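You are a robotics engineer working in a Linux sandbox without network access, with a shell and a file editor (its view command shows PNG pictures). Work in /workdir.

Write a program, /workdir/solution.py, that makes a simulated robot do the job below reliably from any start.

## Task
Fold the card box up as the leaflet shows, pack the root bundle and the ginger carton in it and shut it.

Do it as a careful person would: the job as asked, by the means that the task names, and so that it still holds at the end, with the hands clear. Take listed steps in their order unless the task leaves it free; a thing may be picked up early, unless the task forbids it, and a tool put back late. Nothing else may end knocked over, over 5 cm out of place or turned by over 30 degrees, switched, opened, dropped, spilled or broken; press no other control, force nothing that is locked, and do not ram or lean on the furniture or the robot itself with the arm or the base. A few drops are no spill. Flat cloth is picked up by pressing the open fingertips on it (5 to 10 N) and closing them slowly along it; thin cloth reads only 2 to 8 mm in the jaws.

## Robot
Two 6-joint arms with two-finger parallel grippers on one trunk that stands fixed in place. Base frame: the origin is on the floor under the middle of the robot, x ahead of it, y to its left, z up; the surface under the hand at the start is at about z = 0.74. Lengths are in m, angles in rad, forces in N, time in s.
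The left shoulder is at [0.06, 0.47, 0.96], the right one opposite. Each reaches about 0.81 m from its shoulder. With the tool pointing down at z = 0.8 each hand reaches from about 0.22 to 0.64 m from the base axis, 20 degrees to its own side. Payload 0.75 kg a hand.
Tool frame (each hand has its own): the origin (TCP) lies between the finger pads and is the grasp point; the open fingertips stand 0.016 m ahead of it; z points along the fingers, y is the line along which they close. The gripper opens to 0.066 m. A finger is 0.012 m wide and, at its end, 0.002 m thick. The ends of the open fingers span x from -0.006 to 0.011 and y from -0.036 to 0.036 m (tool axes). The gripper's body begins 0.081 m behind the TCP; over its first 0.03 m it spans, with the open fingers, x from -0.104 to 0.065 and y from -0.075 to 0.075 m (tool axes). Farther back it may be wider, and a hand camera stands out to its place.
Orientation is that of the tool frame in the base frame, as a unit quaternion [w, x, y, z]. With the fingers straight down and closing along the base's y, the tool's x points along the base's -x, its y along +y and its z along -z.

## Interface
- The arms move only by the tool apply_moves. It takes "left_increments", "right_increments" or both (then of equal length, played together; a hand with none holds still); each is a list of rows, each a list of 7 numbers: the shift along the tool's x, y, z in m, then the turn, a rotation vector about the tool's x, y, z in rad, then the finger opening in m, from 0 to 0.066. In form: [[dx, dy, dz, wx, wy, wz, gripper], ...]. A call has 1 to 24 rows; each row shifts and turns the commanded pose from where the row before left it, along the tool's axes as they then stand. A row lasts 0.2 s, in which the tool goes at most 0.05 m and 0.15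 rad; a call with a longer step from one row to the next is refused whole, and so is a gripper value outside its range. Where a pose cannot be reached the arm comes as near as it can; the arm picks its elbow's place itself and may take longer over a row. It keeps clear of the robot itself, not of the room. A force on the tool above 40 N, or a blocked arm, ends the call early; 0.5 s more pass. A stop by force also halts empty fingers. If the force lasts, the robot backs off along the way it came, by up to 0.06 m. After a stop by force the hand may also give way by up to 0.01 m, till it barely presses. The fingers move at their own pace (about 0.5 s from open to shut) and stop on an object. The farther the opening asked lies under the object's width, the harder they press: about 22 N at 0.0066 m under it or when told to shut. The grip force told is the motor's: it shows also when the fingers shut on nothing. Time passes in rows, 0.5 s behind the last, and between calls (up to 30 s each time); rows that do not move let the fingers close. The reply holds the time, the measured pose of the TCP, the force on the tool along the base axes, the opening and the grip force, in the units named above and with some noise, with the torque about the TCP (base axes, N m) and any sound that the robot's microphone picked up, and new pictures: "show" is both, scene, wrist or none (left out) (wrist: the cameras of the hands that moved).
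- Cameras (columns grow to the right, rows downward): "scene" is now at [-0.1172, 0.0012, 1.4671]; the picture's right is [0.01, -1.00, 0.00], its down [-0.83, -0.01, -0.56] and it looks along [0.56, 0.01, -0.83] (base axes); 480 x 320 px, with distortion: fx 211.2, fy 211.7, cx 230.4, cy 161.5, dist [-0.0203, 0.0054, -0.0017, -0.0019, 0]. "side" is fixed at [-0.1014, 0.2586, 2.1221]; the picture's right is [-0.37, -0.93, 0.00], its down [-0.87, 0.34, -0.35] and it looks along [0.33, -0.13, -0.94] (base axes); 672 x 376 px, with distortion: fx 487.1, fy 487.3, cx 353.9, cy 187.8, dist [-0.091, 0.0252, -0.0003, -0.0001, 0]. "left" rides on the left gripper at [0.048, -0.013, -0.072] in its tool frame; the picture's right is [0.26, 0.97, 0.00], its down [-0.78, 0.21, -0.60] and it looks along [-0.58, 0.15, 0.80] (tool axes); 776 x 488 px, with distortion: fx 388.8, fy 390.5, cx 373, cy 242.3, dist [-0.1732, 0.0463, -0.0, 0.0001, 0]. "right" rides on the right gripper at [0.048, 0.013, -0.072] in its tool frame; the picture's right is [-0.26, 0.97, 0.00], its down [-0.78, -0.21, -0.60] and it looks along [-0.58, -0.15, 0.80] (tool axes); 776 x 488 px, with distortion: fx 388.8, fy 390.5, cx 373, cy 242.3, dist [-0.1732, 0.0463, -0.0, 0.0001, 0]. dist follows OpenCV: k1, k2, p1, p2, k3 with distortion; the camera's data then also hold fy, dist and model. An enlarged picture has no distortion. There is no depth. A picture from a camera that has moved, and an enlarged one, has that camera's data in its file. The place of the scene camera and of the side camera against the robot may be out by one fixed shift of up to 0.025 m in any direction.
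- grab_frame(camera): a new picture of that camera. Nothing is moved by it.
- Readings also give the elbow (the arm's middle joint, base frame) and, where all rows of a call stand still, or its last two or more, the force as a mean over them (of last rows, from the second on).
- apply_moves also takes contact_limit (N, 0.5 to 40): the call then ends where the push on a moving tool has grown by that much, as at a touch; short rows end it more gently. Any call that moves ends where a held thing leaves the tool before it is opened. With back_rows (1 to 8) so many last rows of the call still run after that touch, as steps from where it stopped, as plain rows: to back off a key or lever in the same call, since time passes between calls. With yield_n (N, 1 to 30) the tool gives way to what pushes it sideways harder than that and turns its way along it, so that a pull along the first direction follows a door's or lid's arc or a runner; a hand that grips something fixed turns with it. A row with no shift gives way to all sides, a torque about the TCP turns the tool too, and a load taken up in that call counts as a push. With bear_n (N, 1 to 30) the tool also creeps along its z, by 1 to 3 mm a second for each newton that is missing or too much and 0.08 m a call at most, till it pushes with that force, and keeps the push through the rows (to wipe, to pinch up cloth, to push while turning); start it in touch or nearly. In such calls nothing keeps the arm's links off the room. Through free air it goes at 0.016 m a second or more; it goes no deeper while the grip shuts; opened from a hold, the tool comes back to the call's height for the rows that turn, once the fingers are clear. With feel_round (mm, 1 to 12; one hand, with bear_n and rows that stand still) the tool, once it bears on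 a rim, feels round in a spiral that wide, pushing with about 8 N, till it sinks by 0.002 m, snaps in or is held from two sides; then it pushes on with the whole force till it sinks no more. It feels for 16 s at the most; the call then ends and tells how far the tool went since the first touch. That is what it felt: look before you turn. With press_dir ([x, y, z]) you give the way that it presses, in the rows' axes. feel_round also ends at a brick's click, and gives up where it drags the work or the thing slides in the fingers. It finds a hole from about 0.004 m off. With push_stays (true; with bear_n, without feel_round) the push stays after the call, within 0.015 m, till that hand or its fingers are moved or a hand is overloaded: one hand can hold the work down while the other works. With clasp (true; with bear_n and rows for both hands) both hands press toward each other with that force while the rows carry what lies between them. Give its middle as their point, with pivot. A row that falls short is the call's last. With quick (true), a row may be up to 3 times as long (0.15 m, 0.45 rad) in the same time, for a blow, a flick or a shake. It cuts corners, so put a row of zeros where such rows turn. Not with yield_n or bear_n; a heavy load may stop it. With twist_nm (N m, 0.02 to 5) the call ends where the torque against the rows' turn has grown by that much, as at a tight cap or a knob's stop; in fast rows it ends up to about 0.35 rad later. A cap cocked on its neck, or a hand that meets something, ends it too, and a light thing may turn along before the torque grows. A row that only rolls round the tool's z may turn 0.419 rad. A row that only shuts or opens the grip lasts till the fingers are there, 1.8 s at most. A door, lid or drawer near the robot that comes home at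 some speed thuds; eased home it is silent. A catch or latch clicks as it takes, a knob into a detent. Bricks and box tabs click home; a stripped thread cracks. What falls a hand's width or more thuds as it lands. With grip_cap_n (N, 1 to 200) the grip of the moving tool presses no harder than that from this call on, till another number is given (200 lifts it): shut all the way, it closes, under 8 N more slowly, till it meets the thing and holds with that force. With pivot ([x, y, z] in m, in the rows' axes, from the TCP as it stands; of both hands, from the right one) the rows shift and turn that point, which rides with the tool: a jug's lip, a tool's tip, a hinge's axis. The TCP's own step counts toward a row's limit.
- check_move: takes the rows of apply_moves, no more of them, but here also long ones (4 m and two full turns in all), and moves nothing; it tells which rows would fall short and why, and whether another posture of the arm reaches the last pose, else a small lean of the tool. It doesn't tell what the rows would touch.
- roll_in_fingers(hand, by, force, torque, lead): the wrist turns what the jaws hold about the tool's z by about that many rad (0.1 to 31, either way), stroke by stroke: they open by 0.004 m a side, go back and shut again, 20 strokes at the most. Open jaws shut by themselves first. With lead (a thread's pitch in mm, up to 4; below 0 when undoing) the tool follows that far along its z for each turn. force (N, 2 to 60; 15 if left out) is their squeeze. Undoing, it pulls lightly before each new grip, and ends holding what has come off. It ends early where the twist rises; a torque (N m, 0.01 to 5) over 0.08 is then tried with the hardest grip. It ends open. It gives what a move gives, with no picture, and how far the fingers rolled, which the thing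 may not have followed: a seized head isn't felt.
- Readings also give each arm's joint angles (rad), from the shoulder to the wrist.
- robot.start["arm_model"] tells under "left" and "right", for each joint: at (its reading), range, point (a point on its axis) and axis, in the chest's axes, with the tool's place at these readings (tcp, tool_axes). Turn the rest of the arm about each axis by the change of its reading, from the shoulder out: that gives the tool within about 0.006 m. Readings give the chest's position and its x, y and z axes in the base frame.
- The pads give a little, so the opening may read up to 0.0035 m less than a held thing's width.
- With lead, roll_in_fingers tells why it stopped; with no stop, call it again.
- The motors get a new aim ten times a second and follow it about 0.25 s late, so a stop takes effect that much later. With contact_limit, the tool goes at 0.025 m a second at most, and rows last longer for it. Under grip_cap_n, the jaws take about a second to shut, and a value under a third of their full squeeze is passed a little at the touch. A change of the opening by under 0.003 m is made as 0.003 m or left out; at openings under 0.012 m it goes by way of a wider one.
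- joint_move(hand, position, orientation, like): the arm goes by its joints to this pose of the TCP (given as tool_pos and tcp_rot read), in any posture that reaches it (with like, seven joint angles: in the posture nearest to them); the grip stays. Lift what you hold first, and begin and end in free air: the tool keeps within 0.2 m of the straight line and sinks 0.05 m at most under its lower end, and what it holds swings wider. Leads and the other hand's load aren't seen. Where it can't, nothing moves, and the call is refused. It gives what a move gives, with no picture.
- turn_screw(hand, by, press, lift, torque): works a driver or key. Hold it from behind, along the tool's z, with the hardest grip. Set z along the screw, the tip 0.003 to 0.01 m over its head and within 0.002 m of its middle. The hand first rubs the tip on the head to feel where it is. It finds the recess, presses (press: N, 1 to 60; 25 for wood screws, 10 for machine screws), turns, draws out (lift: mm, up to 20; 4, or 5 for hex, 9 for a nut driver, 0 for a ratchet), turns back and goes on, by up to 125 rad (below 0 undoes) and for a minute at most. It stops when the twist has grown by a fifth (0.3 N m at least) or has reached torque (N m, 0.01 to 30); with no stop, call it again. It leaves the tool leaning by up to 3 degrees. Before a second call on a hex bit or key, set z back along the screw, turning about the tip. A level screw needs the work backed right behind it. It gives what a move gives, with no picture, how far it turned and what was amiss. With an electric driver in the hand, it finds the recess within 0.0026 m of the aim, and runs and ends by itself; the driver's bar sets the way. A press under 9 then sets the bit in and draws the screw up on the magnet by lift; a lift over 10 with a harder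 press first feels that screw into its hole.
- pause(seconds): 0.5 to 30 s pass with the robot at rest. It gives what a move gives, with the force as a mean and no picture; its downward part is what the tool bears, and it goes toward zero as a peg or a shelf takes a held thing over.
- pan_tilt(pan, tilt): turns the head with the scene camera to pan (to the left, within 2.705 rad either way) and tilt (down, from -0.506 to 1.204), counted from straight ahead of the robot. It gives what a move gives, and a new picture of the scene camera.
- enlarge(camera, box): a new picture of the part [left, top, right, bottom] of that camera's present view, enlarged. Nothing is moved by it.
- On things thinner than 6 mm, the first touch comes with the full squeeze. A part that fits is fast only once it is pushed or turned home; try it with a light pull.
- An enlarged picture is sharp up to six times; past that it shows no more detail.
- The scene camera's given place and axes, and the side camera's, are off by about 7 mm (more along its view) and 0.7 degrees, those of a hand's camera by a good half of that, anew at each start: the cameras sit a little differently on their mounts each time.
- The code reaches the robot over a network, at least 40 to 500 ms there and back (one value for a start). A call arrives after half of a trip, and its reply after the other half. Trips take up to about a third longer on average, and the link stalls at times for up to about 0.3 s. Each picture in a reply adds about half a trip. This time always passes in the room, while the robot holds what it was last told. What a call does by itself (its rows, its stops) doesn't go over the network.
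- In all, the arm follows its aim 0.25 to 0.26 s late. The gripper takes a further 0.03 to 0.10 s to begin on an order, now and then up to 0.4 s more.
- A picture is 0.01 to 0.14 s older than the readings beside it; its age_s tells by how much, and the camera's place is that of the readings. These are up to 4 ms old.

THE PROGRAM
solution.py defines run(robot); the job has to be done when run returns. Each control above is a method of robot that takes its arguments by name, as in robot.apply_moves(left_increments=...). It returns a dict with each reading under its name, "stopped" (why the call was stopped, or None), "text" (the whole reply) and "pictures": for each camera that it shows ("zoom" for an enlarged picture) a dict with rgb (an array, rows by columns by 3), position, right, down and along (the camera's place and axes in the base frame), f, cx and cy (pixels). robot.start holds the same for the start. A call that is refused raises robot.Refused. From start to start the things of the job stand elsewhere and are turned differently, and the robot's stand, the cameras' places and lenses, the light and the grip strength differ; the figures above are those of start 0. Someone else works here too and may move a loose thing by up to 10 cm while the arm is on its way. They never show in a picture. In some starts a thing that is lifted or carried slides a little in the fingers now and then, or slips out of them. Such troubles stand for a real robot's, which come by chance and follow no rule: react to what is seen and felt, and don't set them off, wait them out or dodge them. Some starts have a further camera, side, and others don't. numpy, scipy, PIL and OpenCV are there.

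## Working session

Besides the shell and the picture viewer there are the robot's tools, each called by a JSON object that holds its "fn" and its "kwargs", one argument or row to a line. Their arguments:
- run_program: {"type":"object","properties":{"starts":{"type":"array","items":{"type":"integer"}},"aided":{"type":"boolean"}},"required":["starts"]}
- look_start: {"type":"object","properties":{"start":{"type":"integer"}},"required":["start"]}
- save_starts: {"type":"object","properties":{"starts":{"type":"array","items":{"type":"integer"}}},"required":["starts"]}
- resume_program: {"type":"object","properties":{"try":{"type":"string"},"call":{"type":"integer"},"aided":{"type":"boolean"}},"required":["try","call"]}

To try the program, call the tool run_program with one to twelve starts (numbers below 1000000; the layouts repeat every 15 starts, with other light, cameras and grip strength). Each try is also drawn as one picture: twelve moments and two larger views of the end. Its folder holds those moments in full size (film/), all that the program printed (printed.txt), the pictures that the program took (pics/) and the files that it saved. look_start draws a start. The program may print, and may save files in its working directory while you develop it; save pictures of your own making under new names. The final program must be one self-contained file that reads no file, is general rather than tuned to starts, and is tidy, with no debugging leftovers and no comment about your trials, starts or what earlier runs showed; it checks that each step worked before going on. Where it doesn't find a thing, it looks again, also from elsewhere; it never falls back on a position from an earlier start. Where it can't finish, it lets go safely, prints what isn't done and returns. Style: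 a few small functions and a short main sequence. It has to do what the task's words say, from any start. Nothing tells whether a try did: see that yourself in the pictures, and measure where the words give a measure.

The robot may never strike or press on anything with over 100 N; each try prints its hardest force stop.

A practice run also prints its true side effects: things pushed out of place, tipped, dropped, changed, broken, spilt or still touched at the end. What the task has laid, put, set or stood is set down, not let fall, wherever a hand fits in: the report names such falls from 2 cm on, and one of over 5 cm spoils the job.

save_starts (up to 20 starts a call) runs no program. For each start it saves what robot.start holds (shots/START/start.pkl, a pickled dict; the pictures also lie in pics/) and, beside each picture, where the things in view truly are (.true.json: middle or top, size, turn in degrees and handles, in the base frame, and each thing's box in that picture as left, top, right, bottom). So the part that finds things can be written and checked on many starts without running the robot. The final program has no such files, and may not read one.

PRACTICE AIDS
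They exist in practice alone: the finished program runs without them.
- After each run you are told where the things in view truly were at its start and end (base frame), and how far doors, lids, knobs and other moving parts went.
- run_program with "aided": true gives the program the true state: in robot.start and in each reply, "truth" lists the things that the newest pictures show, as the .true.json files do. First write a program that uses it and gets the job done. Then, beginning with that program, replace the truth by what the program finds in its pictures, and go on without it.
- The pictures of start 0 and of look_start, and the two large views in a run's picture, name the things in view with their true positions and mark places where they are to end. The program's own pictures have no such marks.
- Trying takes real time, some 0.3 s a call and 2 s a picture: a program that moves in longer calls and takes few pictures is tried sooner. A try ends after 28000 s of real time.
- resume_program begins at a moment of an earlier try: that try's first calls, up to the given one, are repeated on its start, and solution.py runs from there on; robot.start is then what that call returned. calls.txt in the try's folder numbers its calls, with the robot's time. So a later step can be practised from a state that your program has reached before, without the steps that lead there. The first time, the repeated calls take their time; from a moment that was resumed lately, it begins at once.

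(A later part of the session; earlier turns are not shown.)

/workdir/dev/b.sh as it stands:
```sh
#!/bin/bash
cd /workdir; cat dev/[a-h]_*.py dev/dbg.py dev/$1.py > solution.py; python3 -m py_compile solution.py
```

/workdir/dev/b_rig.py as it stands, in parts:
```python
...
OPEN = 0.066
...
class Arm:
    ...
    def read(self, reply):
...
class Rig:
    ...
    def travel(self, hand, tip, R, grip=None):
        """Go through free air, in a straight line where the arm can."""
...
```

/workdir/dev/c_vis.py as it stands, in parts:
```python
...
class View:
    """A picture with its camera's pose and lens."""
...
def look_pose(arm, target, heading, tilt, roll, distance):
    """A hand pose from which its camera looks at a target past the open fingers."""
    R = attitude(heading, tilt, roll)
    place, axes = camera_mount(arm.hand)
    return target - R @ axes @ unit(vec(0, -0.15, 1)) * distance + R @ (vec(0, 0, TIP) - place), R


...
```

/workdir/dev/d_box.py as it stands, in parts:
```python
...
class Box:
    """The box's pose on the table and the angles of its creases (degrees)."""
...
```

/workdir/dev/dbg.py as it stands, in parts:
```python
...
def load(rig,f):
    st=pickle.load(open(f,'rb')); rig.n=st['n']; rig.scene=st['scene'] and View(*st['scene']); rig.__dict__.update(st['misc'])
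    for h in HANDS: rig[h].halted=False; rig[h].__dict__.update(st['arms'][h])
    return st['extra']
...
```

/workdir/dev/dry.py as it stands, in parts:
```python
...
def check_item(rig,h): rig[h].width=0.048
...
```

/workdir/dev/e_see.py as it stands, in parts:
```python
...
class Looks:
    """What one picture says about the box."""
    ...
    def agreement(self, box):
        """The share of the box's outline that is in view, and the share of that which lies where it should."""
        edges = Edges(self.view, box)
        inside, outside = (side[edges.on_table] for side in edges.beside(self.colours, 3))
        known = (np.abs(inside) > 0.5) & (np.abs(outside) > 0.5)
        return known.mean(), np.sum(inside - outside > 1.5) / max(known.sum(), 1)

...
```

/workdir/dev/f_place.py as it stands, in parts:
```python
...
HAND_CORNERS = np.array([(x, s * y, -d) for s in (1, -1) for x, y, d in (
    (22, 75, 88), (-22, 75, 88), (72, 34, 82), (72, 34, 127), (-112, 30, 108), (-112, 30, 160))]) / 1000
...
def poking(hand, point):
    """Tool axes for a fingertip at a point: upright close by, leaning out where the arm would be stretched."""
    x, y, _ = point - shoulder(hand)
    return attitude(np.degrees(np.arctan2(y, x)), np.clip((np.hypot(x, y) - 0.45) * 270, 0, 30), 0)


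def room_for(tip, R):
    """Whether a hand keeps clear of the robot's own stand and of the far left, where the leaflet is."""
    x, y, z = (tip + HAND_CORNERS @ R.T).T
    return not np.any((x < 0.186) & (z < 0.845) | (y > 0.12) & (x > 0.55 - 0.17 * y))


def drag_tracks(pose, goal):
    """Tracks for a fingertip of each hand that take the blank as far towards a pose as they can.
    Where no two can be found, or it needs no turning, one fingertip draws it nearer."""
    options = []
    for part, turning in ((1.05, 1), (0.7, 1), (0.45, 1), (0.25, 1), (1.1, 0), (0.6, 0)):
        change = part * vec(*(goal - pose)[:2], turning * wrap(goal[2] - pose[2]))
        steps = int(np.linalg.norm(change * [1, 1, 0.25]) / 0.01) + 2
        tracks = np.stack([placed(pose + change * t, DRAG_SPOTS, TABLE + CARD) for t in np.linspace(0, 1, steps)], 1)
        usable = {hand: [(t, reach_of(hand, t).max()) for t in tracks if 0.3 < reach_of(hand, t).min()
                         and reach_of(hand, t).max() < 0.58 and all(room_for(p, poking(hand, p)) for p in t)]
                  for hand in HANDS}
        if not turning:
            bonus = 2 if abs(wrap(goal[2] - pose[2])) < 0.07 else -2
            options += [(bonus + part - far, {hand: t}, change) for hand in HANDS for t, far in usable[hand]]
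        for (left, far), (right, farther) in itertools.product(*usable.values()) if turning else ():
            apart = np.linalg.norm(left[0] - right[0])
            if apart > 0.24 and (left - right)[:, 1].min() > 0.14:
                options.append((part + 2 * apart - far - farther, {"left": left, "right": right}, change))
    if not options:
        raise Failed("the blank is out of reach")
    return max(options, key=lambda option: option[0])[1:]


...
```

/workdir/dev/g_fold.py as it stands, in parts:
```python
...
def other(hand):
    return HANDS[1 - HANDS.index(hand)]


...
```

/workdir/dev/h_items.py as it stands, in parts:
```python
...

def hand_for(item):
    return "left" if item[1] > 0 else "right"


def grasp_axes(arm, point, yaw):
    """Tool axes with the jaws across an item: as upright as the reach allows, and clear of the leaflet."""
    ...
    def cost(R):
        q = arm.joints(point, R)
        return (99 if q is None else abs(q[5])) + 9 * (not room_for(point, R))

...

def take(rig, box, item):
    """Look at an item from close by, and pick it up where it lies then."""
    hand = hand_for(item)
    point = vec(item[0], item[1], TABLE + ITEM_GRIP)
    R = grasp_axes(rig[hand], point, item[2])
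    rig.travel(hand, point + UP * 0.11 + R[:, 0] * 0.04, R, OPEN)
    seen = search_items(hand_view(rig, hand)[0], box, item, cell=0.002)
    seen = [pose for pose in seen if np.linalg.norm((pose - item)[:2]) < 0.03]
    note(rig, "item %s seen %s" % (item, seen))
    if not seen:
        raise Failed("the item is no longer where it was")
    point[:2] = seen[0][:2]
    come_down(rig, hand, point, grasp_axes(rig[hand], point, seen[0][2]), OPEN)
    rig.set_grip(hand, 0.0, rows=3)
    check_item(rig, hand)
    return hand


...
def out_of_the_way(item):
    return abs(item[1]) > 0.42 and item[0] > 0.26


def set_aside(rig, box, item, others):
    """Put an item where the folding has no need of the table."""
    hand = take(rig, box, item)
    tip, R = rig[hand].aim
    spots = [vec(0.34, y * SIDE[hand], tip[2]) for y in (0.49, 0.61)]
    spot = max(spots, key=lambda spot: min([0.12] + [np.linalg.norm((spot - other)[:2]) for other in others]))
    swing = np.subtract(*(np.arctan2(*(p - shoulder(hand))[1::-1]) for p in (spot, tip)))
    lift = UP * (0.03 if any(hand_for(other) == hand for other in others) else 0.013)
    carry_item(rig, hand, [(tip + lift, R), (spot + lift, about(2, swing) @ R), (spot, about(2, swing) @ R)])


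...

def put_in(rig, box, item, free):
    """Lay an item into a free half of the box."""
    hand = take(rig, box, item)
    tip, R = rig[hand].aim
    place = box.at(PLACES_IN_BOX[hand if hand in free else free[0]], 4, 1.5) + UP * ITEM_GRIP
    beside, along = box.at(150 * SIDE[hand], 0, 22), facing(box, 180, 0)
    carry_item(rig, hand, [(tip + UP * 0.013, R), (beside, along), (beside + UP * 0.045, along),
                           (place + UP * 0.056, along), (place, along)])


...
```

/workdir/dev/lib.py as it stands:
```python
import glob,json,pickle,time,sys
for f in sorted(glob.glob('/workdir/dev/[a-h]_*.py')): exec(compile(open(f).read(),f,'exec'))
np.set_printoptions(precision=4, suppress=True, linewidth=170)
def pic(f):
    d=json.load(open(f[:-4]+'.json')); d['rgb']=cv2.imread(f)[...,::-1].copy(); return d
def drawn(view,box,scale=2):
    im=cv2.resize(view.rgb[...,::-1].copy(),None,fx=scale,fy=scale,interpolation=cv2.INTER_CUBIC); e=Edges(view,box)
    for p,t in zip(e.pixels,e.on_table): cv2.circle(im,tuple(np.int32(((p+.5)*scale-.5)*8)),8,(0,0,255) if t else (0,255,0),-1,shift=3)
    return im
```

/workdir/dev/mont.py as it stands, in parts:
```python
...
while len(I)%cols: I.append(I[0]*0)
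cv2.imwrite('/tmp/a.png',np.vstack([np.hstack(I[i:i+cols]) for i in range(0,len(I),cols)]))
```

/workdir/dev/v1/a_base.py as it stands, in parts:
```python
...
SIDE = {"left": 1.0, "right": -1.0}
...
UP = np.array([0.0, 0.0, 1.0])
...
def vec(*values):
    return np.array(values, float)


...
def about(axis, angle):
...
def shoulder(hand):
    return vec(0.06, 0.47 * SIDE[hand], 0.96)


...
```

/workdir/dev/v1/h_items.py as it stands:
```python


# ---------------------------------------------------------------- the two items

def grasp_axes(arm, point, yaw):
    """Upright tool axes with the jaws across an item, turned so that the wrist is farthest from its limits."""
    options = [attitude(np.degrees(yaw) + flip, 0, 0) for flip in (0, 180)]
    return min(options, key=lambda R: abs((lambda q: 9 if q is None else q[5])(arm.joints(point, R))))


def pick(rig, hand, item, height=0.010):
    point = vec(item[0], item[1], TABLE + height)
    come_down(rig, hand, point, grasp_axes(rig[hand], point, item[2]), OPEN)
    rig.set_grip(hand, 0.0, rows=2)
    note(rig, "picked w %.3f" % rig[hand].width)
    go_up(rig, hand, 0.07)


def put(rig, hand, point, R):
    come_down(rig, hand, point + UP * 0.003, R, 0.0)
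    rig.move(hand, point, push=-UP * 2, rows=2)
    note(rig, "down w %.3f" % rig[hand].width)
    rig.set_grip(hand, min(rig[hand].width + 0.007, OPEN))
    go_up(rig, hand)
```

```bash
cd /workdir/dev; python3 - <<'E'
import re
def sub(f,a,b,n=1):
    s=open(f).read(); assert a in s,(f,a); open(f,'w').write(s.replace(a,b) if n==0 else s.replace(a,b,n))
sub('f_place.py','''def room_for(tip, R):
    """Whether a hand keeps clear of the robot's own stand and of the far left, where the leaflet is."""
    x, y, z = (tip + HAND_CORNERS @ R.T).T
    return not np.any((x < 0.186) & (z < 0.845) | (y > 0.12) & (x > 0.55 - 0.17 * y))
''','''def intrusion(tip, R):
    """How far a hand reaches into the robot's own stand, or into the far left, where the leaflet is."""
    x, y, z = (tip + HAND_CORNERS @ R.T).T
    return max(0, np.minimum(0.186 - x, 0.845 - z).max(), np.minimum(y - 0.12, x - 0.55 + 0.17 * y).max())
''')
sub('f_place.py','and all(room_for(p, poking(hand, p)) for p in t)]','and not any(intrusion(p, poking(hand, p)) for p in t)]')
sub('h_items.py','''def hand_for(item):
    return "left" if item[1] > 0 else "right"
''','''def hand_for(item, others):
    """The hand on an item's side; near the middle, the one that the other item leaves free."""
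    return "left" if item[1] > np.clip(sum(other[1] for other in others), -0.1, 0.1) else "right"
''')
sub('h_items.py','9 * (not room_for(point, R))','200 * intrusion(point, R)')
sub('h_items.py','''def take(rig, box, item):
    """Look at an item from close by, and pick it up where it lies then."""
    hand = hand_for(item)
''','''def take(rig, hand, box, item):
    """Look at an item from close by, and pick it up where it lies then."""
''')
sub('h_items.py','rig.travel(hand, point + UP * 0.11 + R[:, 0] * 0.04, R, OPEN)','rig.travel(hand, point + UP * 0.11, R @ about(1, 0.35), OPEN)')
sub('h_items.py','''    check_item(rig, hand)
    return hand
''','''    check_item(rig, hand)
''')
sub('h_items.py','abs(item[1]) > 0.42','abs(item[1]) > 0.44')
sub('h_items.py','''    hand = take(rig, box, item)
    tip, R = rig[hand].aim
    spots = [vec(0.34, y * SIDE[hand], tip[2]) for y in (0.49, 0.61)]
''','''    hand = hand_for(item, others)
    take(rig, hand, box, item)
    tip, R = rig[hand].aim
    spots = [vec(x + 0.15 * np.hypot(*R[:2, 2]), y * SIDE[hand], tip[2]) for x, y in ((0.34, 0.49), (0.27, 0.56), (0.4, 0.56))]
''')
sub('h_items.py','''    lift = UP * (0.03 if any(hand_for(other) == hand for other in others) else 0.013)
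''','''    lift = UP * (0.03 if any(other[1] * SIDE[hand] > 0.1 for other in others) else 0.013)
''')
sub('h_items.py','''def put_in(rig, box, item, free):
    """Lay an item into a free half of the box."""
    hand = take(rig, box, item)
''','''def put_in(rig, box, item, free):
    """Lay an item into a free half of the box."""
    hand = hand_for(item, [])
    take(rig, hand, box, item)
''')
E
python3 dry.py d1 2>&1 | tail -40
```

```text
   move r _follow<fold<wing_up: Lrail-Rf+1=11
   move r _follow<fold<wing_up: Lrail-Rf+1=13
   move l _follow<fold<wing_up: Lf-1-Rrail=11
   move l _follow<fold<wing_up: Lf-1-Rrail=13
   move l _follow<travel<come_down: lbrk-leaf=2
   move l _follow<carry<bring: lf-1-back ear+=0
   move r _follow<fold<flap_up: Lrail-Rf+1=19
== back_wall
   move l _follow<carry<bring: lf+1-back ear+=-0 lf-1-back ear+=-0
   move r _follow<move<under_lifted: rf-1-flap=-1
   move l _follow<carry<let_go: rf-1-flap=-1
   move l _follow<move<go_up: rf-1-flap=-1
   move l _follow<travel<come_down: rf-1-flap=-1
   move l _follow<move<come_down: rf-1-flap=-1
   move l _follow<move<press_on: rf-1-flap=-1
   move r _follow<raise_back<back_up: rf-1-flap=-1
== pack
== shut
   move l _follow<carry<bring: lf+1-front ear+=-0 lf-1-front=-1 lf-1-top=-1 lf-1-inner=-0 lf-1-front ear+=-1 lf+1-front=-0
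   move l _follow<go_aside<attempt: lbrk-leaf=0
   jump l _jump<tuck_wings<wings_in: lq5sing=11
   jump r _jump<tuck_wings<wings_in: rq5sing=11
   jump l _jump<go_aside<attempt: lq5sing=1
   jump r _jump<go_aside<attempt: rq5sing=1
== over
[0.49 0.33 0.9 ]
   move l _follow<travel<take: lf+1-leaf=-25 lrail-leaf=-23 lcam-leaf=-21 lbody-leaf=6
   move l _follow<travel<come_down: lf+1-leaf=-45 lrail-leaf=-42 lcam-leaf=-41 lbody-leaf=-16
   move l _follow<move<come_down: lf+1-leaf=-45 lrail-leaf=-42 lcam-leaf=-41 lbody-leaf=-16 lfore-leaf=-5
   move l _follow<move<carry_item: lf+1-leaf=-20 lrail-leaf=-42 lcam-leaf=-41 lbody-leaf=-16 lfore-leaf=-4
   move l _follow<move<carry_item: lf+1-leaf=-7 lrail-leaf=-30 lcam-leaf=-26 lbody-leaf=-2 lfore-leaf=9
[ 0.59 -0.37  1.  ]
   move r _follow<travel<take: rspan=2
   move r _follow<travel<come_down: rspan=16
[0.4  0.12 2.9 ]
   move l _follow<travel<take: lbrk-leaf=-9
[ 0.55 -0.1   1.9 ]
   move r _follow<move<carry_item: rq5sing=4
   move r _follow<move<carry_item: rq5sing=1
   move r _follow<move<go_up: rq5sing=4
```

```bash
cd /workdir/dev; python3 - <<'E'
def sub(f,a,b,n=1):
    s=open(f).read(); assert a in s,(f,a); open(f,'w').write(s.replace(a,b) if n==0 else s.replace(a,b,n))
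sub('h_items.py','''    R = grasp_axes(rig[hand], point, item[2])
    rig.travel(hand, point + UP * 0.11, R @ about(1, 0.35), OPEN)
''','''    x, y, _ = point - shoulder(hand)
    rig.travel(hand, *look_pose(rig[hand], point, np.degrees(np.arctan2(y, x)), 0, 0, 0.23), OPEN)
''')
E
cat > sub.py <<'E'
def sub(f,a,b,n=1):
    s=open('/workdir/dev/'+f).read(); assert a in s,(f,a); open('/workdir/dev/'+f,'w').write(s.replace(a,b) if n==0 else s.replace(a,b,n))
E
python3 dry.py d1 2>&1 | sed -n '/== over/,$p'; : > e0.py; ./b.sh e0
```

```text
== over
[0.49 0.33 0.9 ]
   move l _follow<travel<take: lbrk-leaf=-27
   move l _follow<travel<come_down: lbrk-leaf=-29 lf+1-leaf=-45 lrail-leaf=-42 lcam-leaf=-41 lbody-leaf=-16
   move l _follow<move<come_down: lf+1-leaf=-45 lrail-leaf=-42 lcam-leaf=-41 lbody-leaf=-16 lfore-leaf=-5
   move l _follow<move<carry_item: lf+1-leaf=-20 lrail-leaf=-42 lcam-leaf=-41 lbody-leaf=-16 lfore-leaf=-4
   move l _follow<move<carry_item: lf+1-leaf=-7 lrail-leaf=-30 lcam-leaf=-26 lbody-leaf=-2 lfore-leaf=9
[ 0.59 -0.37  1.  ]
[0.4  0.12 2.9 ]
[ 0.55 -0.1   1.9 ]
   move r _follow<move<carry_item: rq5sing=4
   move r _follow<move<carry_item: rq5sing=1
   move r _follow<move<go_up: rq5sing=4
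```

{"fn": "run_program", "kwargs": {
  "starts": [8,3],
  "aided": true
}}

```text
start 8: the program ran to its end; ended at 1071 s after 496 calls; force stops 0; side effects: none; picture: runs/047_start8/film.png
truly, at the start (base frame, m): card box middle [0.403, 0.006, 0.741], turned -164.0 degrees; root bundle middle [0.356, 0.323, 0.751], turned -51.0 degrees; card box inside top [0.403, 0.004, 0.743], turned -164.0 degrees; ginger carton middle [0.389, -0.432, 0.75], turned 77.0 degrees; card box right front ear middle [0.278, 0.077, 0.741], turned to -0.0 degrees (shut 90.0, open 0.0); card box right back ear middle [0.334, -0.118, 0.741], turned to 0.0 degrees (shut 90.0, open 0.0); card box right lid wing middle [0.371, -0.21, 0.741], turned to 0.0 degrees (shut 90.0, open 0.0); card box front wall middle [0.375, 0.103, 0.741], turned to -0.0 degrees (shut 90.0, open 0.0); card box wall top middle [0.367, 0.129, 0.741], turned to -0.0 degrees (shut 90.0, open 0.0); card box right side middle [0.306, -0.022, 0.741], turned to -0.0 degrees (shut 90.0, open 0.0); card box inner wall middle [0.36, 0.155, 0.741], turned to 0.0 degrees (shut 90.0, open 0.0); card box lid middle [0.457, -0.183, 0.741], turned to 0.0 degrees (shut 90.0, open 0.0); card box back wall middle [0.431, -0.091, 0.741], turned to -0.0 degrees (shut 90.0, open 0.0); card box lid flap middle [0.483, -0.27, 0.741], turned to 0.0 degrees (shut 90.0, open 0.0); card box left front ear middle [0.471, 0.132, 0.741], turned to -0.0 degrees (shut 90.0, open 0.0); card box left side middle [0.5, 0.034, 0.741], turned to -0.0 degrees (shut 90.0, open 0.0)
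truly, at the end (base frame, m): card box middle [0.441, 0.0, 0.741], turned 92.0 degrees; root bundle middle [0.43, 0.036, 0.754], turned 2.0 degrees; card box inside top [0.439, 0.0, 0.743], turned 92.0 degrees; ginger carton middle [0.433, -0.03, 0.753], turned 2.0 degrees
truly, parts that move: card box right front ear turns from 90 (shut) to 0 (open) degrees: -0 at the start, -24 to 148.7 on the way, 89.6 at the end; card box right back ear turns from 90 (shut) to 0 (open) degrees: 0 at the start, -23.9 to 149.7 on the way, 90 at the end; card box right lid wing turns from 90 (shut) to 0 (open) degrees: 0 at the start, -0.1 to 103.3 on the way, 87.8 at the end; card box front wall turns from 90 (shut) to 0 (open) degrees: -0 at the start, -0 to 90.6 on the way, 89.5 at the end; card box wall top turns from 90 (shut) to 0 (open) degrees: -0 at the start, -0.1 to 96.8 on the way, 81.5 at the end; card box right side turns from 90 (shut) to 0 (open) degrees: -0 at the start, -0.1 to 144.7 on the way, 89.6 at the end; card box inner wall turns from 90 (shut) to 0 (open) degrees: 0 at the start, 0 to 105.8 on the way, 97.5 at the end; card box lid turns from 90 (shut) to 0 (open) degrees: 0 at the start, -0.5 to 92.7 on the way, 92.7 at the end
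7
LOOK #400 survey ok [ 0.358  0.092 -3.142] [ 0.5  0.2 -0.1] back=46(45) lid=20(19)
CHECKPOINT back_wall call 400
  t None
pinched #405 l err [-2.  -0.2  1.2] F [ 2. -2.  7.] w 1.9 rbe=90 bw=45 lbe=89 lid=20
carried #407 l err [-0.2 -0.6  1.4] F [16. 14.  3.] w 1.9 
item [0.34   0.496  2.8274] seen [array([0.34  , 0.488 , 2.7227])] #417  
item w 0.049 #420  
item w 0.049 #421  
item w 0.049 #422  
item w 0.049 #423  
item w 0.049 #424  
item w 0.049 #425  
labels {'left': np.float32(0.6715493), 'right': np.float32(0.0)} #432  
LOOK #433 survey BAD [0.361 0.01  1.588] None 
item [ 0.34   -0.496   1.0996] seen [array([ 0.338 , -0.49  ,  1.1519])] #436  
item w 0.048 #439  
item w 0.048 #440  
item w 0.048 #441  bw=44
item w 0.048 #442  
item w 0.048 #443  
item w 0.048 #444  
labels {'left': np.float32(0.660535), 'right': np.float32(0.7540373)} #451  
CHECKPOINT pack call 451
  t 982.5
LOOK #453 confirm BAD [0.361 0.003 1.588] None 
Trouble: the box is no longer where it was
LOOK #459 survey BAD [0.361 0.003 1.588] None back=44(None) lid=19(None) wing+=56(None) wing-=58(None)
The back stands at only 44 degrees.
pinched #463 l err [ 0.1  1.6 -0.8] F [6. 4. 5.] w 1.9 ls=89
carried #464 l err [-1.5  5.1 -0.6] F [18. 19.  4.] w 1.9 
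LOOK #470 survey ok [ 0.427 -0.001  1.553] [-0.2  0.1  0.2] wing+=56(55) wing-=58(57)
tuck #477 l err [0.4 0.9 1.1] F [13.  3.  5.] w 0.0 
tuck #477 r err [-0.5  1.4  0.9] F [-12.   3.   3.] w 0.0 
tuck #478 l err [ 2.7 -1.1  0.4] F [15.  7.  5.] w 0.0 llw=92 rlw=89 lid=23 bw=45
tuck #478 r err [-2.3 -0.8 -0.4] F [-15.   6.   4.] w 0.0 
tuck #479 l err [ 1.9  0.2 -0.1] F [12. 10.  4.] w 0.0 llw=91 rlw=92 lid=27 bw=77
tuck #479 r err [-2.5  0.4 -1.2] F [-12.   9.   5.] w 0.0 
tuck #480 l err [ 2.5 -0.9 -0.7] F [12. 12.  7.] w 0.0 lid=35 lbe=90
tuck #480 r err [-2.1 -0.6 -0.6] F [-12.  11.   5.] w 0.0 
tuck #481 l err [ 3.6 -0.  -0.6] F [11. 10.  8.] w 0.0 lid=48
tuck #481 r err [-1.3  0.1 -0.4] F [-11.   9.   9.] w 0.0 
tuck #482 l err [ 2.1 -1.3 -1.4] F [10.  9.  8.] w 0.0 rlw=92 lid=60
tuck #482 r err [-1.4 -0.6  0.1] F [-10.  10.  10.] w 0.0 
LOOK #487 survey ok [ 0.435 -0.002  1.588] [0.1 0.2 0.2] back=90(90) lid=61(62) wing+=87(88) wing-=87(92)
lid #491 r err [2.2 1.3 2.4] F [-12.  14.   5.] w 0.0 lid=79 llw=87 rlw=88 bw=90
lid #492 r err [ 0.1  1.5 -1.4] F [-6.  8.  5.] w 0.0 lid=93 ls=89
LOOK #496 survey ok [ 0.439 -0.001  1.606] [-0.  -0.3 -0.6] lid=93(91)
CHECKPOINT shut call 496
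  t None
The box is folded, packed and shut.

start 3: the program ran to its end; ended at 1095 s after 447 calls; force stops 0; side effects: none; picture: runs/047_start3/film.png
truly, at the start (base frame, m): card box middle [0.312, -0.005, 0.741], turned -72.0 degrees; root bundle middle [0.394, 0.244, 0.751], turned -130.0 degrees; card box inside top [0.313, -0.005, 0.743], turned -72.0 degrees; ginger carton middle [0.518, -0.225, 0.75], turned 176.0 degrees; card box right side middle [0.342, -0.101, 0.741], turned to -0.0 degrees (shut 90.0, open 0.0); card box right back ear middle [0.438, -0.07, 0.741], turned to 0.0 degrees (shut 90.0, open 0.0); card box right front ear middle [0.245, -0.132, 0.741], turned to -0.0 degrees (shut 90.0, open 0.0); card box left back ear middle [0.376, 0.121, 0.741], turned to 0.0 degrees (shut 90.0, open 0.0); card box left side middle [0.281, 0.09, 0.741], turned to -0.0 degrees (shut 90.0, open 0.0); card box back wall middle [0.407, 0.025, 0.741], turned to -0.0 degrees (shut 90.0, open 0.0); card box left lid wing middle [0.474, 0.142, 0.741], turned to 0.0 degrees (shut 90.0, open 0.0); card box right lid wing middle [0.529, -0.03, 0.741], turned to 0.0 degrees (shut 90.0, open 0.0); card box front wall middle [0.216, -0.036, 0.741], turned to -0.0 degrees (shut 90.0, open 0.0); card box left front ear middle [0.183, 0.059, 0.741], turned to -0.0 degrees (shut 90.0, open 0.0); card box wall top middle [0.19, -0.045, 0.741], turned to -0.0 degrees (shut 90.0, open 0.0); card box lid middle [0.498, 0.055, 0.741], turned to 0.0 degrees (shut 90.0, open 0.0)
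truly, at the end (base frame, m): card box middle [0.431, -0.001, 0.741], turned 90.0 degrees; root bundle middle [0.42, 0.028, 0.754], turned -175.0 degrees; card box inside top [0.43, -0.001, 0.743], turned 90.0 degrees; ginger carton middle [0.424, -0.034, 0.753], turned -180.0 degrees; box leaflet middle [0.654, 0.437, 0.873], turned -86.0 degrees
truly, parts that move: card box right side turns from 90 (shut) to 0 (open) degrees: -0 at the start, -0.1 to 142.3 on the way, 89.5 at the end; card box right back ear turns from 90 (shut) to 0 (open) degrees: 0 at the start, -17.3 to 148.2 on the way, 90 at the end; card box right front ear turns from 90 (shut) to 0 (open) degrees: -0 at the start, -17.4 to 151.1 on the way, 89.6 at the end; card box left back ear turns from 90 (shut) to 0 (open) degrees: 0 at the start, -15.2 to 150 on the way, 90 at the end; card box left side turns from 90 (shut) to 0 (open) degrees: -0 at the start, -0 to 141.8 on the way, 89.5 at the end; card box back wall turns from 90 (shut) to 0 (open) degrees: -0 at the start, -1.2 to 90.5 on the way, 90.5 at the end; card box left lid wing turns from 90 (shut) to 0 (open) degrees: 0 at the start, 0 to 100 on the way, 87.8 at the end; card box right lid wing turns from 90 (shut) to 0 (open) degrees: 0 at the start, 0 to 96.2 on the way, 87.8 at the end
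7. -16.   3.] w 2.0 lid=2 bw=2
back #352 r err [ 0.9 -1.1  1.6] F [ 0.  2. -9.] w 65.8 lid=13 bw=42
back #353 r err [ 2.3  0.7 -1.9] F [10. 14.  1.] w 65.6 lid=11 rbe=89 bw=88
back #354 r err [ 1.4  1.1 -2.1] F [10. 17.  1.] w 65.6 lid=35 bw=90
LOOK #360 survey ok [ 0.355  0.091 -3.124] [ 0.1  0.5 -0.1] back=46(46) lid=17(17)
CHECKPOINT back_wall call 360
  t None
pinched #365 l err [ 2.   0.2 -0.7] F [ 4. -8.  5.] w 2.0 rbe=89 bw=45 lbe=90 lid=17
carried #367 l err [-0.3  1.   0.9] F [15. 11.  2.] w 2.0 
item [ 0.396 -0.496  2.618] seen [array([ 0.396, -0.488,  2.618])] #376  
item w 0.049 #379  
item w 0.049 #380  
item w 0.049 #381  
item w 0.049 #382  
item w 0.049 #383  
item w 0.049 #384  
labels {'left': np.float32(0.0), 'right': np.float32(0.74575216)} #391  
item [0.336 0.492 1.309] seen [array([0.336, 0.49 , 1.309])] #395  
item w 0.050 #398  
item w 0.050 #399  
item w 0.050 #400  bw=44
item w 0.050 #401  
item w 0.050 #402  
item w 0.050 #403  
labels {'left': np.float32(0.69321877), 'right': np.float32(0.780122)} #410  
CHECKPOINT pack call 410
  t 1008.8
pinched #414 l err [ 1.4  1.  -1.3] F [-5. -5.  8.] w 2.0 rs=89
carried #415 l err [-1.2  1.9 -0.7] F [16. 15.  3.] w 2.0 
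LOOK #416 bring BAD [0.428 0.    1.553] [ 0.4 -4.2  0. ] 
LOOK #421 survey BAD [0.429 0.    1.553] [-0.9 -3.7  0.1] wing+=50(42) wing-=54(55)
tuck #428 l err [-0.9  0.5  1.6] F [10.  3.  4.] w 0.0 
tuck #428 r err [0.2 0.  0.3] F [-11.   2.   3.] w 0.0 
tuck #429 l err [ 1.8 -1.2  1.4] F [13.  6.  5.] w 0.0 llw=91 rlw=90 lid=22
tuck #429 r err [-2.1 -1.3 -0.2] F [-14.   6.   4.] w 0.0 
tuck #430 l err [ 0.4 -2.2  0.7] F [11.  8.  5.] w 0.0 rlw=93 lid=30 bw=74
tuck #430 r err [-1.6  0.1  0.4] F [-13.  10.   6.] w 0.0 
tuck #431 l err [ 2.3 -1.8 -0. ] F [10.  8.  6.] w 0.0 rlw=91 lid=36 rbe=90
tuck #431 r err [-1.  -0.2 -0.3] F [-12.  10.   7.] w 0.0 
tuck #432 l err [ 1.6 -1.6 -0.6] F [9. 8. 8.] w 0.0 lid=49
tuck #432 r err [-1.8 -0.6 -0.1] F [-11.   9.   8.] w 0.0 
tuck #433 l err [ 2.1 -1.9 -1.3] F [10.  8.  8.] w 0.0 llw=90 lid=60
tuck #433 r err [-1.9 -1.  -0.6] F [-10.   8.   9.] w 0.0 
LOOK #438 survey BAD [ 0.43  -0.001  1.571] [ 0.6 -0.   0.2] back=90(87) lid=62(62) wing+=87(89) wing-=87(143)
lid #442 r err [1.2 0.1 1.2] F [-14.  15.   5.] w 0.0 lid=79 llw=87 rlw=87 bw=90
lid #443 r err [ 0.4  0.9 -0.9] F [1. 0. 7.] w 0.0 lid=92
LOOK #447 survey ok [ 0.432 -0.001  1.571] [0.2 0.2 0.4] lid=93(89)
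CHECKPOINT shut call 447
  t None
The box is folded, packed and shut.
```

```bash
cd /workdir; ls runs | tail -3
```

```text
045_start8
047_start3
047_start8
```

```bash
cd /workdir; for r in 047_start8 047_start3; do ls -la --time-style=full-iso runs/$r | sed -n '4,6p;$p'; grep -v "^item w\|^tuck\|^front \|^roll\|^back " runs/$r/printed.txt | head -150 | cut -c1-170 > /tmp/$r.txt; done; cat /tmp/047_start3.txt
```

```text
-rw-r--r--  1 agent agent  464091 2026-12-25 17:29:53.518550107 +0000 back_wall.pkl
-rw-r--r--  1 agent agent  464009 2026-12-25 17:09:05.484564505 +0000 calibrate.pkl
-rw-r--r--  1 agent agent   11353 1970-01-01 00:00:00.000000000 +0000 calls.txt
-rw-r--r--  1 agent agent  464071 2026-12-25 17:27:06.808950621 +0000 wings_and_flap.pkl
-rw-r--r--  1 agent agent  464111 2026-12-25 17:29:42.455003161 +0000 back_wall.pkl
-rw-r--r--  1 agent agent  464009 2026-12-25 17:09:28.638613027 +0000 calibrate.pkl
-rw-r--r--  1 agent agent   10249 1970-01-01 00:00:00.000000000 +0000 calls.txt
-rw-r--r--  1 agent agent  464091 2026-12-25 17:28:01.744821952 +0000 wings_and_flap.pkl
blank [ 0.32   -0.032  -1.2566] 0.62 0.83 #5  
calibration 8 [0.4 0.2 1.  1.  0.5 0.7 0.4 0.6 0.4 0.7 1.1 1.3 1.  0.6 1.1 1. ] #41  
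OFF [0.8883 0.0043 0.    ] -0.1953588294748231
CHECKPOINT calibrate call 42
  t None
item [0.396 0.248 0.733] seen [array([0.396, 0.246, 0.733])] #45  
item [ 0.52   -0.228   3.0369] seen [array([ 0.52  , -0.226 ,  3.0892])] #58  
Trouble: the item is not in the right hand
item [ 0.616  -0.212   3.0892] seen [array([ 0.616 , -0.212 ,  3.0892])] #69  
CHECKPOINT clear_table call 80
  t None
CHECKPOINT place_blank call 107
  t None
nipped #112 r err [-0.1 -2.3 -0.3] F [10. -9. 22.] w 59.2 
raised #113 r err [-0.5 -2.1 -0.4] F [15. -9. 18.] w 58.8 rs=11
raised #115 r err [-0.5 -1.5 -0.4] F [15. -8. 17.] w 58.3 rs=16
raised #117 r err [-0.8 -1.  -0.2] F [17. -8. 18.] w 57.5 rs=24
free #119  rs=6
touch #129 r err [ 1.1 -1.2  0.5] F [  6. -11.   8.] w 64.9 
under #130 r err [ 2.7  0.4 -2.1] F [  6.  -4. -11.] w 66.0 rs=9
sweep #131 r err [ 2.2 -0.5 -0.4] F [ 17. -10.  13.] w 65.6 rs=137 rbe=-4 rfe=-4
free #134  rs=85 rbe=-5 rfe=-5
LOOK #137 survey ok [ 0.336  0.004 -1.553] [ 0.2 -0.1  0.5] side+=85(87) front ear+=-5(-5) back ear+=-5(-6)
nipped #142 l err [-0.7 -0.8 -1.9] F [-10.  -3.  19.] w 59.3 
raised #143 l err [-0.8 -0.6 -2.4] F [-13.  -7.  17.] w 59.0 ls=11
raised #145 l err [-0.4 -0.1 -2.2] F [-14.  -7.  16.] w 58.1 ls=17
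raised #147 l err [-0.6 -0.1 -2.3] F [-15.  -6.  16.] w 57.5 ls=24
free #149  ls=6
touch #159 l err [-0.9  0.4 -1.3] F [-7. -9. 14.] w 65.3 
under #160 l err [-2.   2.2 -1.8] F [ -4.  -1. -12.] w 66.0 ls=10
sweep #161 l err [-0.5  0.9 -0. ] F [-15.  -7.  14.] w 65.6 ls=138 lfe=-4 lbe=-4
free #164  ls=84 lfe=-2 lbe=-2
LOOK #167 survey ok [ 0.336 -0.001 -1.536] [ 0.1  0.7 -0.4] side-=84(86) front ear-=-2(-2) back ear-=-2(-7)
CHECKPOINT sides_up call 167
  t None
pinched #174 r err [-0.6 -1.3 -1.1] F [-9.  7.  8.] w 2.0 rs=90
ear #175 r err [0.5 2.5 0. ] F [ 6. -7.  1.] w 2.7 rbe=148 rs=86
free #178  rbe=89 rs=85
LOOK #181 survey BAD [ 0.335  0.    -1.536] [-0.   0.1 -0.4] back ear+=89(-13)
pinched #188 l err [-0.2  1.1 -2.1] F [3. 2. 6.] w 2.0 lbe=-8 ls=88
ear #189 l err [ 1.2  2.6 -0.4] F [-13. -12.   1.] w 2.2 lbe=150
free #192  lbe=90 ls=85
LOOK #195 survey BAD [ 0.334 -0.001 -1.536] [ 0.9 -0.1 -0. ] back ear-=90(-8)
pinched #203 r err [ 0.7 -1.7  0.4] F [ 8. -3.  4.] w 2.0 rs=90
ear #204 r err [0.5 3.8 1.6] F [11. -3.  0.] w 2.2 rfe=151 rs=88
free #207  rfe=87 rs=85
LOOK #210 survey ok [ 0.333 -0.001 -1.518] [ 0.  -0.2 -0.4] front ear+=87(86)
pinched #218 l err [ 0.5 -0.  -0.4] F [5. 3. 8.] w 2.0 ls=90
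ear #219 l err [-0.4  3.1 -0. ] F [-9. -0.  3.] w 2.0 lfe=152
free #222  lfe=87 ls=85
LOOK #225 survey ok [ 0.331 -0.002 -1.536] [ 0.6  0.3 -0.2] front ear-=87(87)
CHECKPOINT ears_in call 225
  t None
pinched #230 r err [-1.1 -1.5 -0.7] F [-12.  12.  10.] w 2.0 rs=90
carried #232 r err [ 2.1  2.1 -0.6] F [10. 22.  2.] w 2.0 
carried #234 r err [ 1.7  1.4 -2.6] F [-10. -23.  -5.] w 2.0 bw=3
carried #238 r err [0.7 0.6 0.1] F [ 9. 22.  3.] w 2.0 iw=2 wt=2 fw=5 bw=-1
   STOPPED 252 stopped in row 3 (left hand): the held thing left the tool; the commanded pose is now the measured one
squeezed #253 l err [ 0.2 -0.2  0. ] F [ 1. -1.  0.] w 15.1 iw=95 wt=75 rs=89 ls=89
opened #254 l err [-0.1 -0.4 -0. ] F [-1.  0.  0.] w 18.7 iw=102 fw=90 wt=77 rbe=88
squeezed #255 l err [-0.1 -0.5 -0. ] F [0. 0. 1.] w 8.3 wt=78
   TEXT 257 heard: click, click
seat #257 l err [ 1.4 -0.7 -3.3] F [-1. -0. 13.] w 9.2 iw=99 wt=81 lbe=89
LOOK #263 survey BAD [ 0.358  0.051 -3.124] [ 0.4  0.5 -0.4] front=90(90) top=81(131) inner=98(65)
CHECKPOINT front_wall call 264
  t None
pinched #268 l err [-0.1 -0.  -1.7] F [  5. -15.   4.] w 2.0 iw=98
carried #270 l err [-0.1  1.  -0.5] F [13. 12.  4.] w 2.0 rs=90
carried #272 l err [-1.1  1.9 -0.8] F [16. 16.  3.] w 2.0 bw=-1
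under #276 r err [-0.6 -0.6  1.4] F [-8.  7.  7.] w 66.0 
carried #277 l err [ 1.3  1.8 -1.4] F [-14. -14.  -2.] w 2.0 lid=2 bw=3
sweep #283 r err [-1.1 -0.  -1.2] F [-17.   8.   7.] w 66.0 lid=0 llw=98 rlw=2 bw=-0
free #286  llw=54
LOOK #289 survey ok [0.483 0.004 1.553] [-0.2  0.1  0.3] wing-=54(58)
pinched #293 r err [ 0.   2.8 -1.9] F [ 8. -5.  7.] w 2.0 
carried #294 r err [-0.2  1.5 -1. ] F [-18.  17.   2.] w 2.0 bw=-1
under #297 l err [-1.1 -1.3  1.9] F [7. 5. 7.] w 66.0 
carried #298 r err [-0.7  0.6 -1.6] F [ 17. -15.  -2.] w 2.0 lid=2 bw=4
sweep #304 l err [0.8 0.8 0.6] F [14.  6.  6.] w 66.0 lid=0 rlw=95 bw=-0
free #307  rlw=52
LOOK #310 survey ok [ 0.483 -0.001  1.571] [0.2 0.8 0.3] wing+=52(55)
pinched #314 l err [-0.2  2.2 -2.5] F [-4. -2.  8.] w 2.0 
carried #316 l err [ 2.4  0.1 -0.8] F [-7. 13. -9.] w 2.0 rlw=50
carried #318 l err [ 1.9  0.2 -1.4] F [-7. 13. -7.] w 2.0 bw=-1
under #321 r err [ 0.1 -1.1  1.6] F [6. 6. 6.] w 65.6 
carried #322 l err [-0.4  2.   0.2] F [  6. -12.   3.] w 2.0 lid=1 bw=1
sweep #329 r err [ 0.6 -0.1 -3.3] F [5. 9. 9.] w 64.9 lf=167 lid=0 bw=-0
free #332  lf=104
LOOK #335 survey ok [ 0.348  0.173 -3.142] [ 0.2  0.6 -0. ] flap=104(101)
CHECKPOINT wings_and_flap call 335
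  t None
pinched #339 l err [ 1.7  0.3 -0.9] F [-2.  1.  8.] w 2.0 
carried #340 l err [0.6 0.5 0.2] F [  7. -15.   3.] w 2.0 
carried #342 l err [ 1.9 -0.2 -3.3] F [-7. 18. -6.] w 2.0 bw=-1
under #345 r err [-0.4 -0.1  0.3] F [10.  6.  8.] w 65.6 
carried #346 l err [1.4 0.9 1. ] F [  7. -16.   3.] w 2.0 lid=2 bw=2
LOOK #360 survey ok [ 0.355  0.091 -3.124] [ 0.1  0.5 -0.1] back=46(46) lid=17(17)
CHECKPOINT back_wall call 360
  t None
pinched #365 l err [ 2.   0.2 -0.7] F [ 4. -8.  5.] w 2.0 rbe=89 bw=45 lbe=90 lid=17
carried #367 l err [-0.3  1.   0.9] F [15. 11.  2.] w 2.0 
item [ 0.396 -0.496  2.618] seen [array([ 0.396, -0.488,  2.618])] #376  
labels {'left': np.float32(0.0), 'right': np.float32(0.74575216)} #391  
item [0.336 0.492 1.309] seen [array([0.336, 0.49 , 1.309])] #395  
labels {'left': np.float32(0.69321877), 'right': np.float32(0.780122)} #410  
CHECKPOINT pack call 410
  t 1008.8
pinched #414 l err [ 1.4  1.  -1.3] F [-5. -5.  8.] w 2.0 rs=89
carried #415 l err [-1.2  1.9 -0.7] F [16. 15.  3.] w 2.0 
LOOK #416 bring BAD [0.428 0.    1.553] [ 0.4 -4.2  0. ] 
LOOK #421 survey BAD [0.429 0.    1.553] [-0.9 -3.7  0.1] wing+=50(42) wing-=54(55)
LOOK #438 survey BAD [ 0.43  -0.001  1.571] [ 0.6 -0.   0.2] back=90(87) lid=62(62) wing+=87(89) wing-=87(143)
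lid #442 r err [1.2 0.1 1.2] F [-14.  15.   5.] w 0.0 lid=79 llw=87 rlw=87 bw=90
lid #443 r err [ 0.4  0.9 -0.9] F [1. 0. 7.] w 0.0 lid=92
LOOK #447 survey ok [ 0.432 -0.001  1.571] [0.2 0.2 0.4] lid=93(89)
CHECKPOINT shut call 447
  t None
The box is folded, packed and shut.
```

View /workdir/runs/047_start3/film.png

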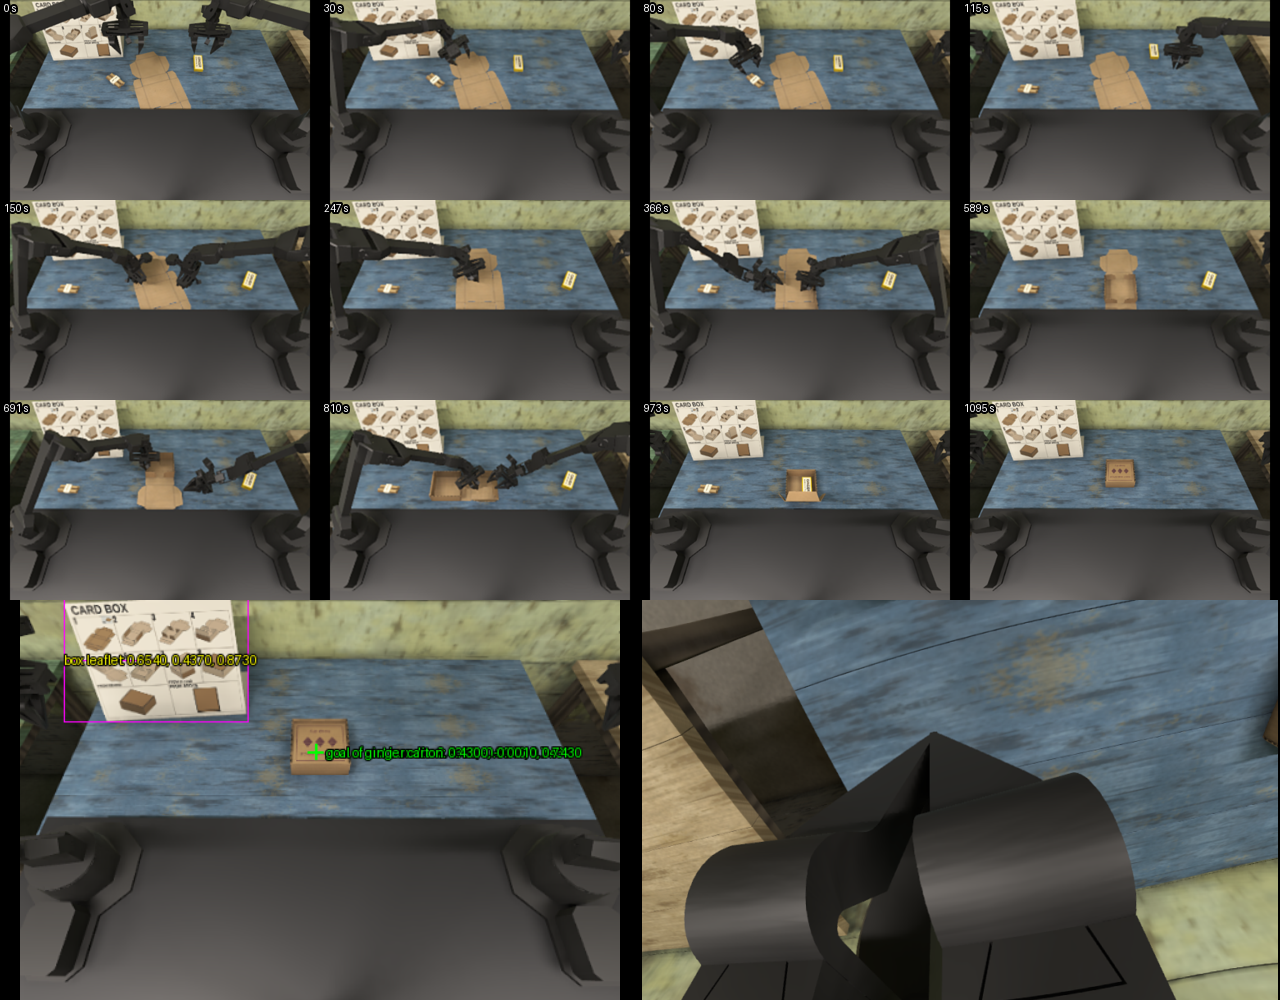

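```bash
cd /workdir; cat > dev/lk.py <<'E'
# offline look evaluation: python3 lk.py 'glob' [all]
exec(open('/workdir/dev/lib.py').read())
def loadlook(f):
    d=pickle.load(open(f,'rb')); d['view']=View(*d['view']); d['box']=Box(d['pose'],d['angles']); d['hoped']=d['hoped'] or {}
    tr=d['tr']; d['true']=Box(tr['pose']+d['off'],{**d['angles'],**tr['angles']}) if 'pose' in tr else None
    return d
def sheet(ims,cols=3,w=480):
    I=[cv2.resize(i,(w,int(w/1.5)),interpolation=cv2.INTER_AREA) for i in ims]
    while len(I)%cols: I.append(I[0]*0)
    cv2.imwrite('/tmp/a.png',np.vstack([np.hstack(I[i:i+cols]) for i in range(0,len(I),cols)]))
def label(im,t): cv2.putText(im,t,(5,30),0,1.0,(0,255,255),2); return im
E
cat > /tmp/v.py <<'E'
exec(open('/workdir/dev/lk.py').read())
ims=[]
for r,ns in (('047_start3',(181,195,263,416,438,447)),('047_start8',(433,453,487))):
    for n in ns:
        d=loadlook('/workdir/runs/%s/look%03d.pk'%(r,n)); ims.append(label(cv2.resize(d['view'].rgb[...,::-1],None,fx=2,fy=2),'%s %d'%(r[-1],n)))
        print(r,n,Looks(d['view']).agreement(d['true']))
sheet(ims,3,520)
E
python3 /tmp/v.py; grep -c . runs/047_start8/printed.txt; grep "LOOK\|Trouble\|STOPPED\|calib\|OFF" runs/047_start8/printed.txt | cut -c1-160
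```

```text
047_start3 181 (np.float64(0.5800865800865801), np.float64(0.9701492537313433))
047_start3 195 (np.float64(0.6211453744493393), np.float64(0.9858156028368794))
047_start3 263 (np.float64(0.850187265917603), np.float64(0.9383259911894273))
047_start3 416 (np.float64(0.7874251497005988), np.float64(0.9923954372623575))
047_start3 438 (np.float64(0.946058091286307), np.float64(0.9956140350877193))
047_start3 447 (np.float64(0.9895833333333334), np.float64(0.9947368421052631))
047_start8 433 (np.float64(0.7857142857142857), np.float64(0.9665071770334929))
047_start8 453 (np.float64(0.7528089887640449), np.float64(0.9601990049751243))
047_start8 487 (np.float64(0.7306122448979592), np.float64(0.9106145251396648))
172
calibration 7 [0.6 1.  2.6 1.8 2.1 0.9 1.4 2.4 1.8 1.9 1.1 1.8 1.9 1.3] #37  
OFF [-2.3369 -1.1151  0.    ] -0.20551119181642613
CHECKPOINT calibrate call 38
LOOK #154 survey ok [ 0.342  0.009 -1.623] [ 0.8  1.2 -0.5] side+=86(87) front ear+=-10(-9) back ear+=-10(-11)
LOOK #169 survey BAD [ 0.343  0.007 -1.623] None 
LOOK #171 confirm BAD [ 0.343  0.007 -1.623] None 
LOOK #184 survey BAD [ 0.342  0.005 -1.623] None side-=86(None) front ear-=-8(None) back ear-=-8(None)
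LOOK #198 survey BAD [ 0.341  0.006 -1.623] None back ear+=90(None)
LOOK #200 confirm BAD [ 0.341  0.006 -1.623] None 
LOOK #212 survey BAD [ 0.341  0.005 -1.623] None back ear-=89(None)
LOOK #227 survey ok [ 0.339  0.006 -1.606] [ 0.3  0.  -0.2] front ear+=85(80)
LOOK #242 survey ok [ 0.337  0.004 -1.606] [ 0.4  0.5 -0.6] front ear-=86(85)
LOOK #279 survey BAD [ 0.358  0.047 -3.142] [ 1.  -0.3  0. ] front=90(89) top=82(135) inner=98(62)
LOOK #304 survey ok [0.485 0.002 1.553] [0.4 1.9 0.6] wing-=58(61)
LOOK #325 survey BAD [ 0.487 -0.001  1.571] [0.  2.8 0.4] wing+=56(419)
LOOK #350 survey ok [0.348 0.172 3.142] [ 1.4  0.7 -0.6] flap=104(103)
LOOK #375 survey ok [ 0.36   0.104 -3.107] [ 0.7  0.5 -0.2] back=4(5) lid=10(8)
LOOK #400 survey ok [ 0.358  0.092 -3.142] [ 0.5  0.2 -0.1] back=46(45) lid=20(19)
LOOK #433 survey BAD [0.361 0.01  1.588] None 
LOOK #453 confirm BAD [0.361 0.003 1.588] None 
Trouble: the box is no longer where it was
LOOK #459 survey BAD [0.361 0.003 1.588] None back=44(None) lid=19(None) wing+=56(None) wing-=58(None)
LOOK #470 survey ok [ 0.427 -0.001  1.553] [-0.2  0.1  0.2] wing+=56(55) wing-=58(57)
LOOK #487 survey ok [ 0.435 -0.002  1.588] [0.1 0.2 0.2] back=90(90) lid=61(62) wing+=87(88) wing-=87(92)
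LOOK #496 survey ok [ 0.439 -0.001  1.606] [-0.  -0.3 -0.6] lid=93(91)
```

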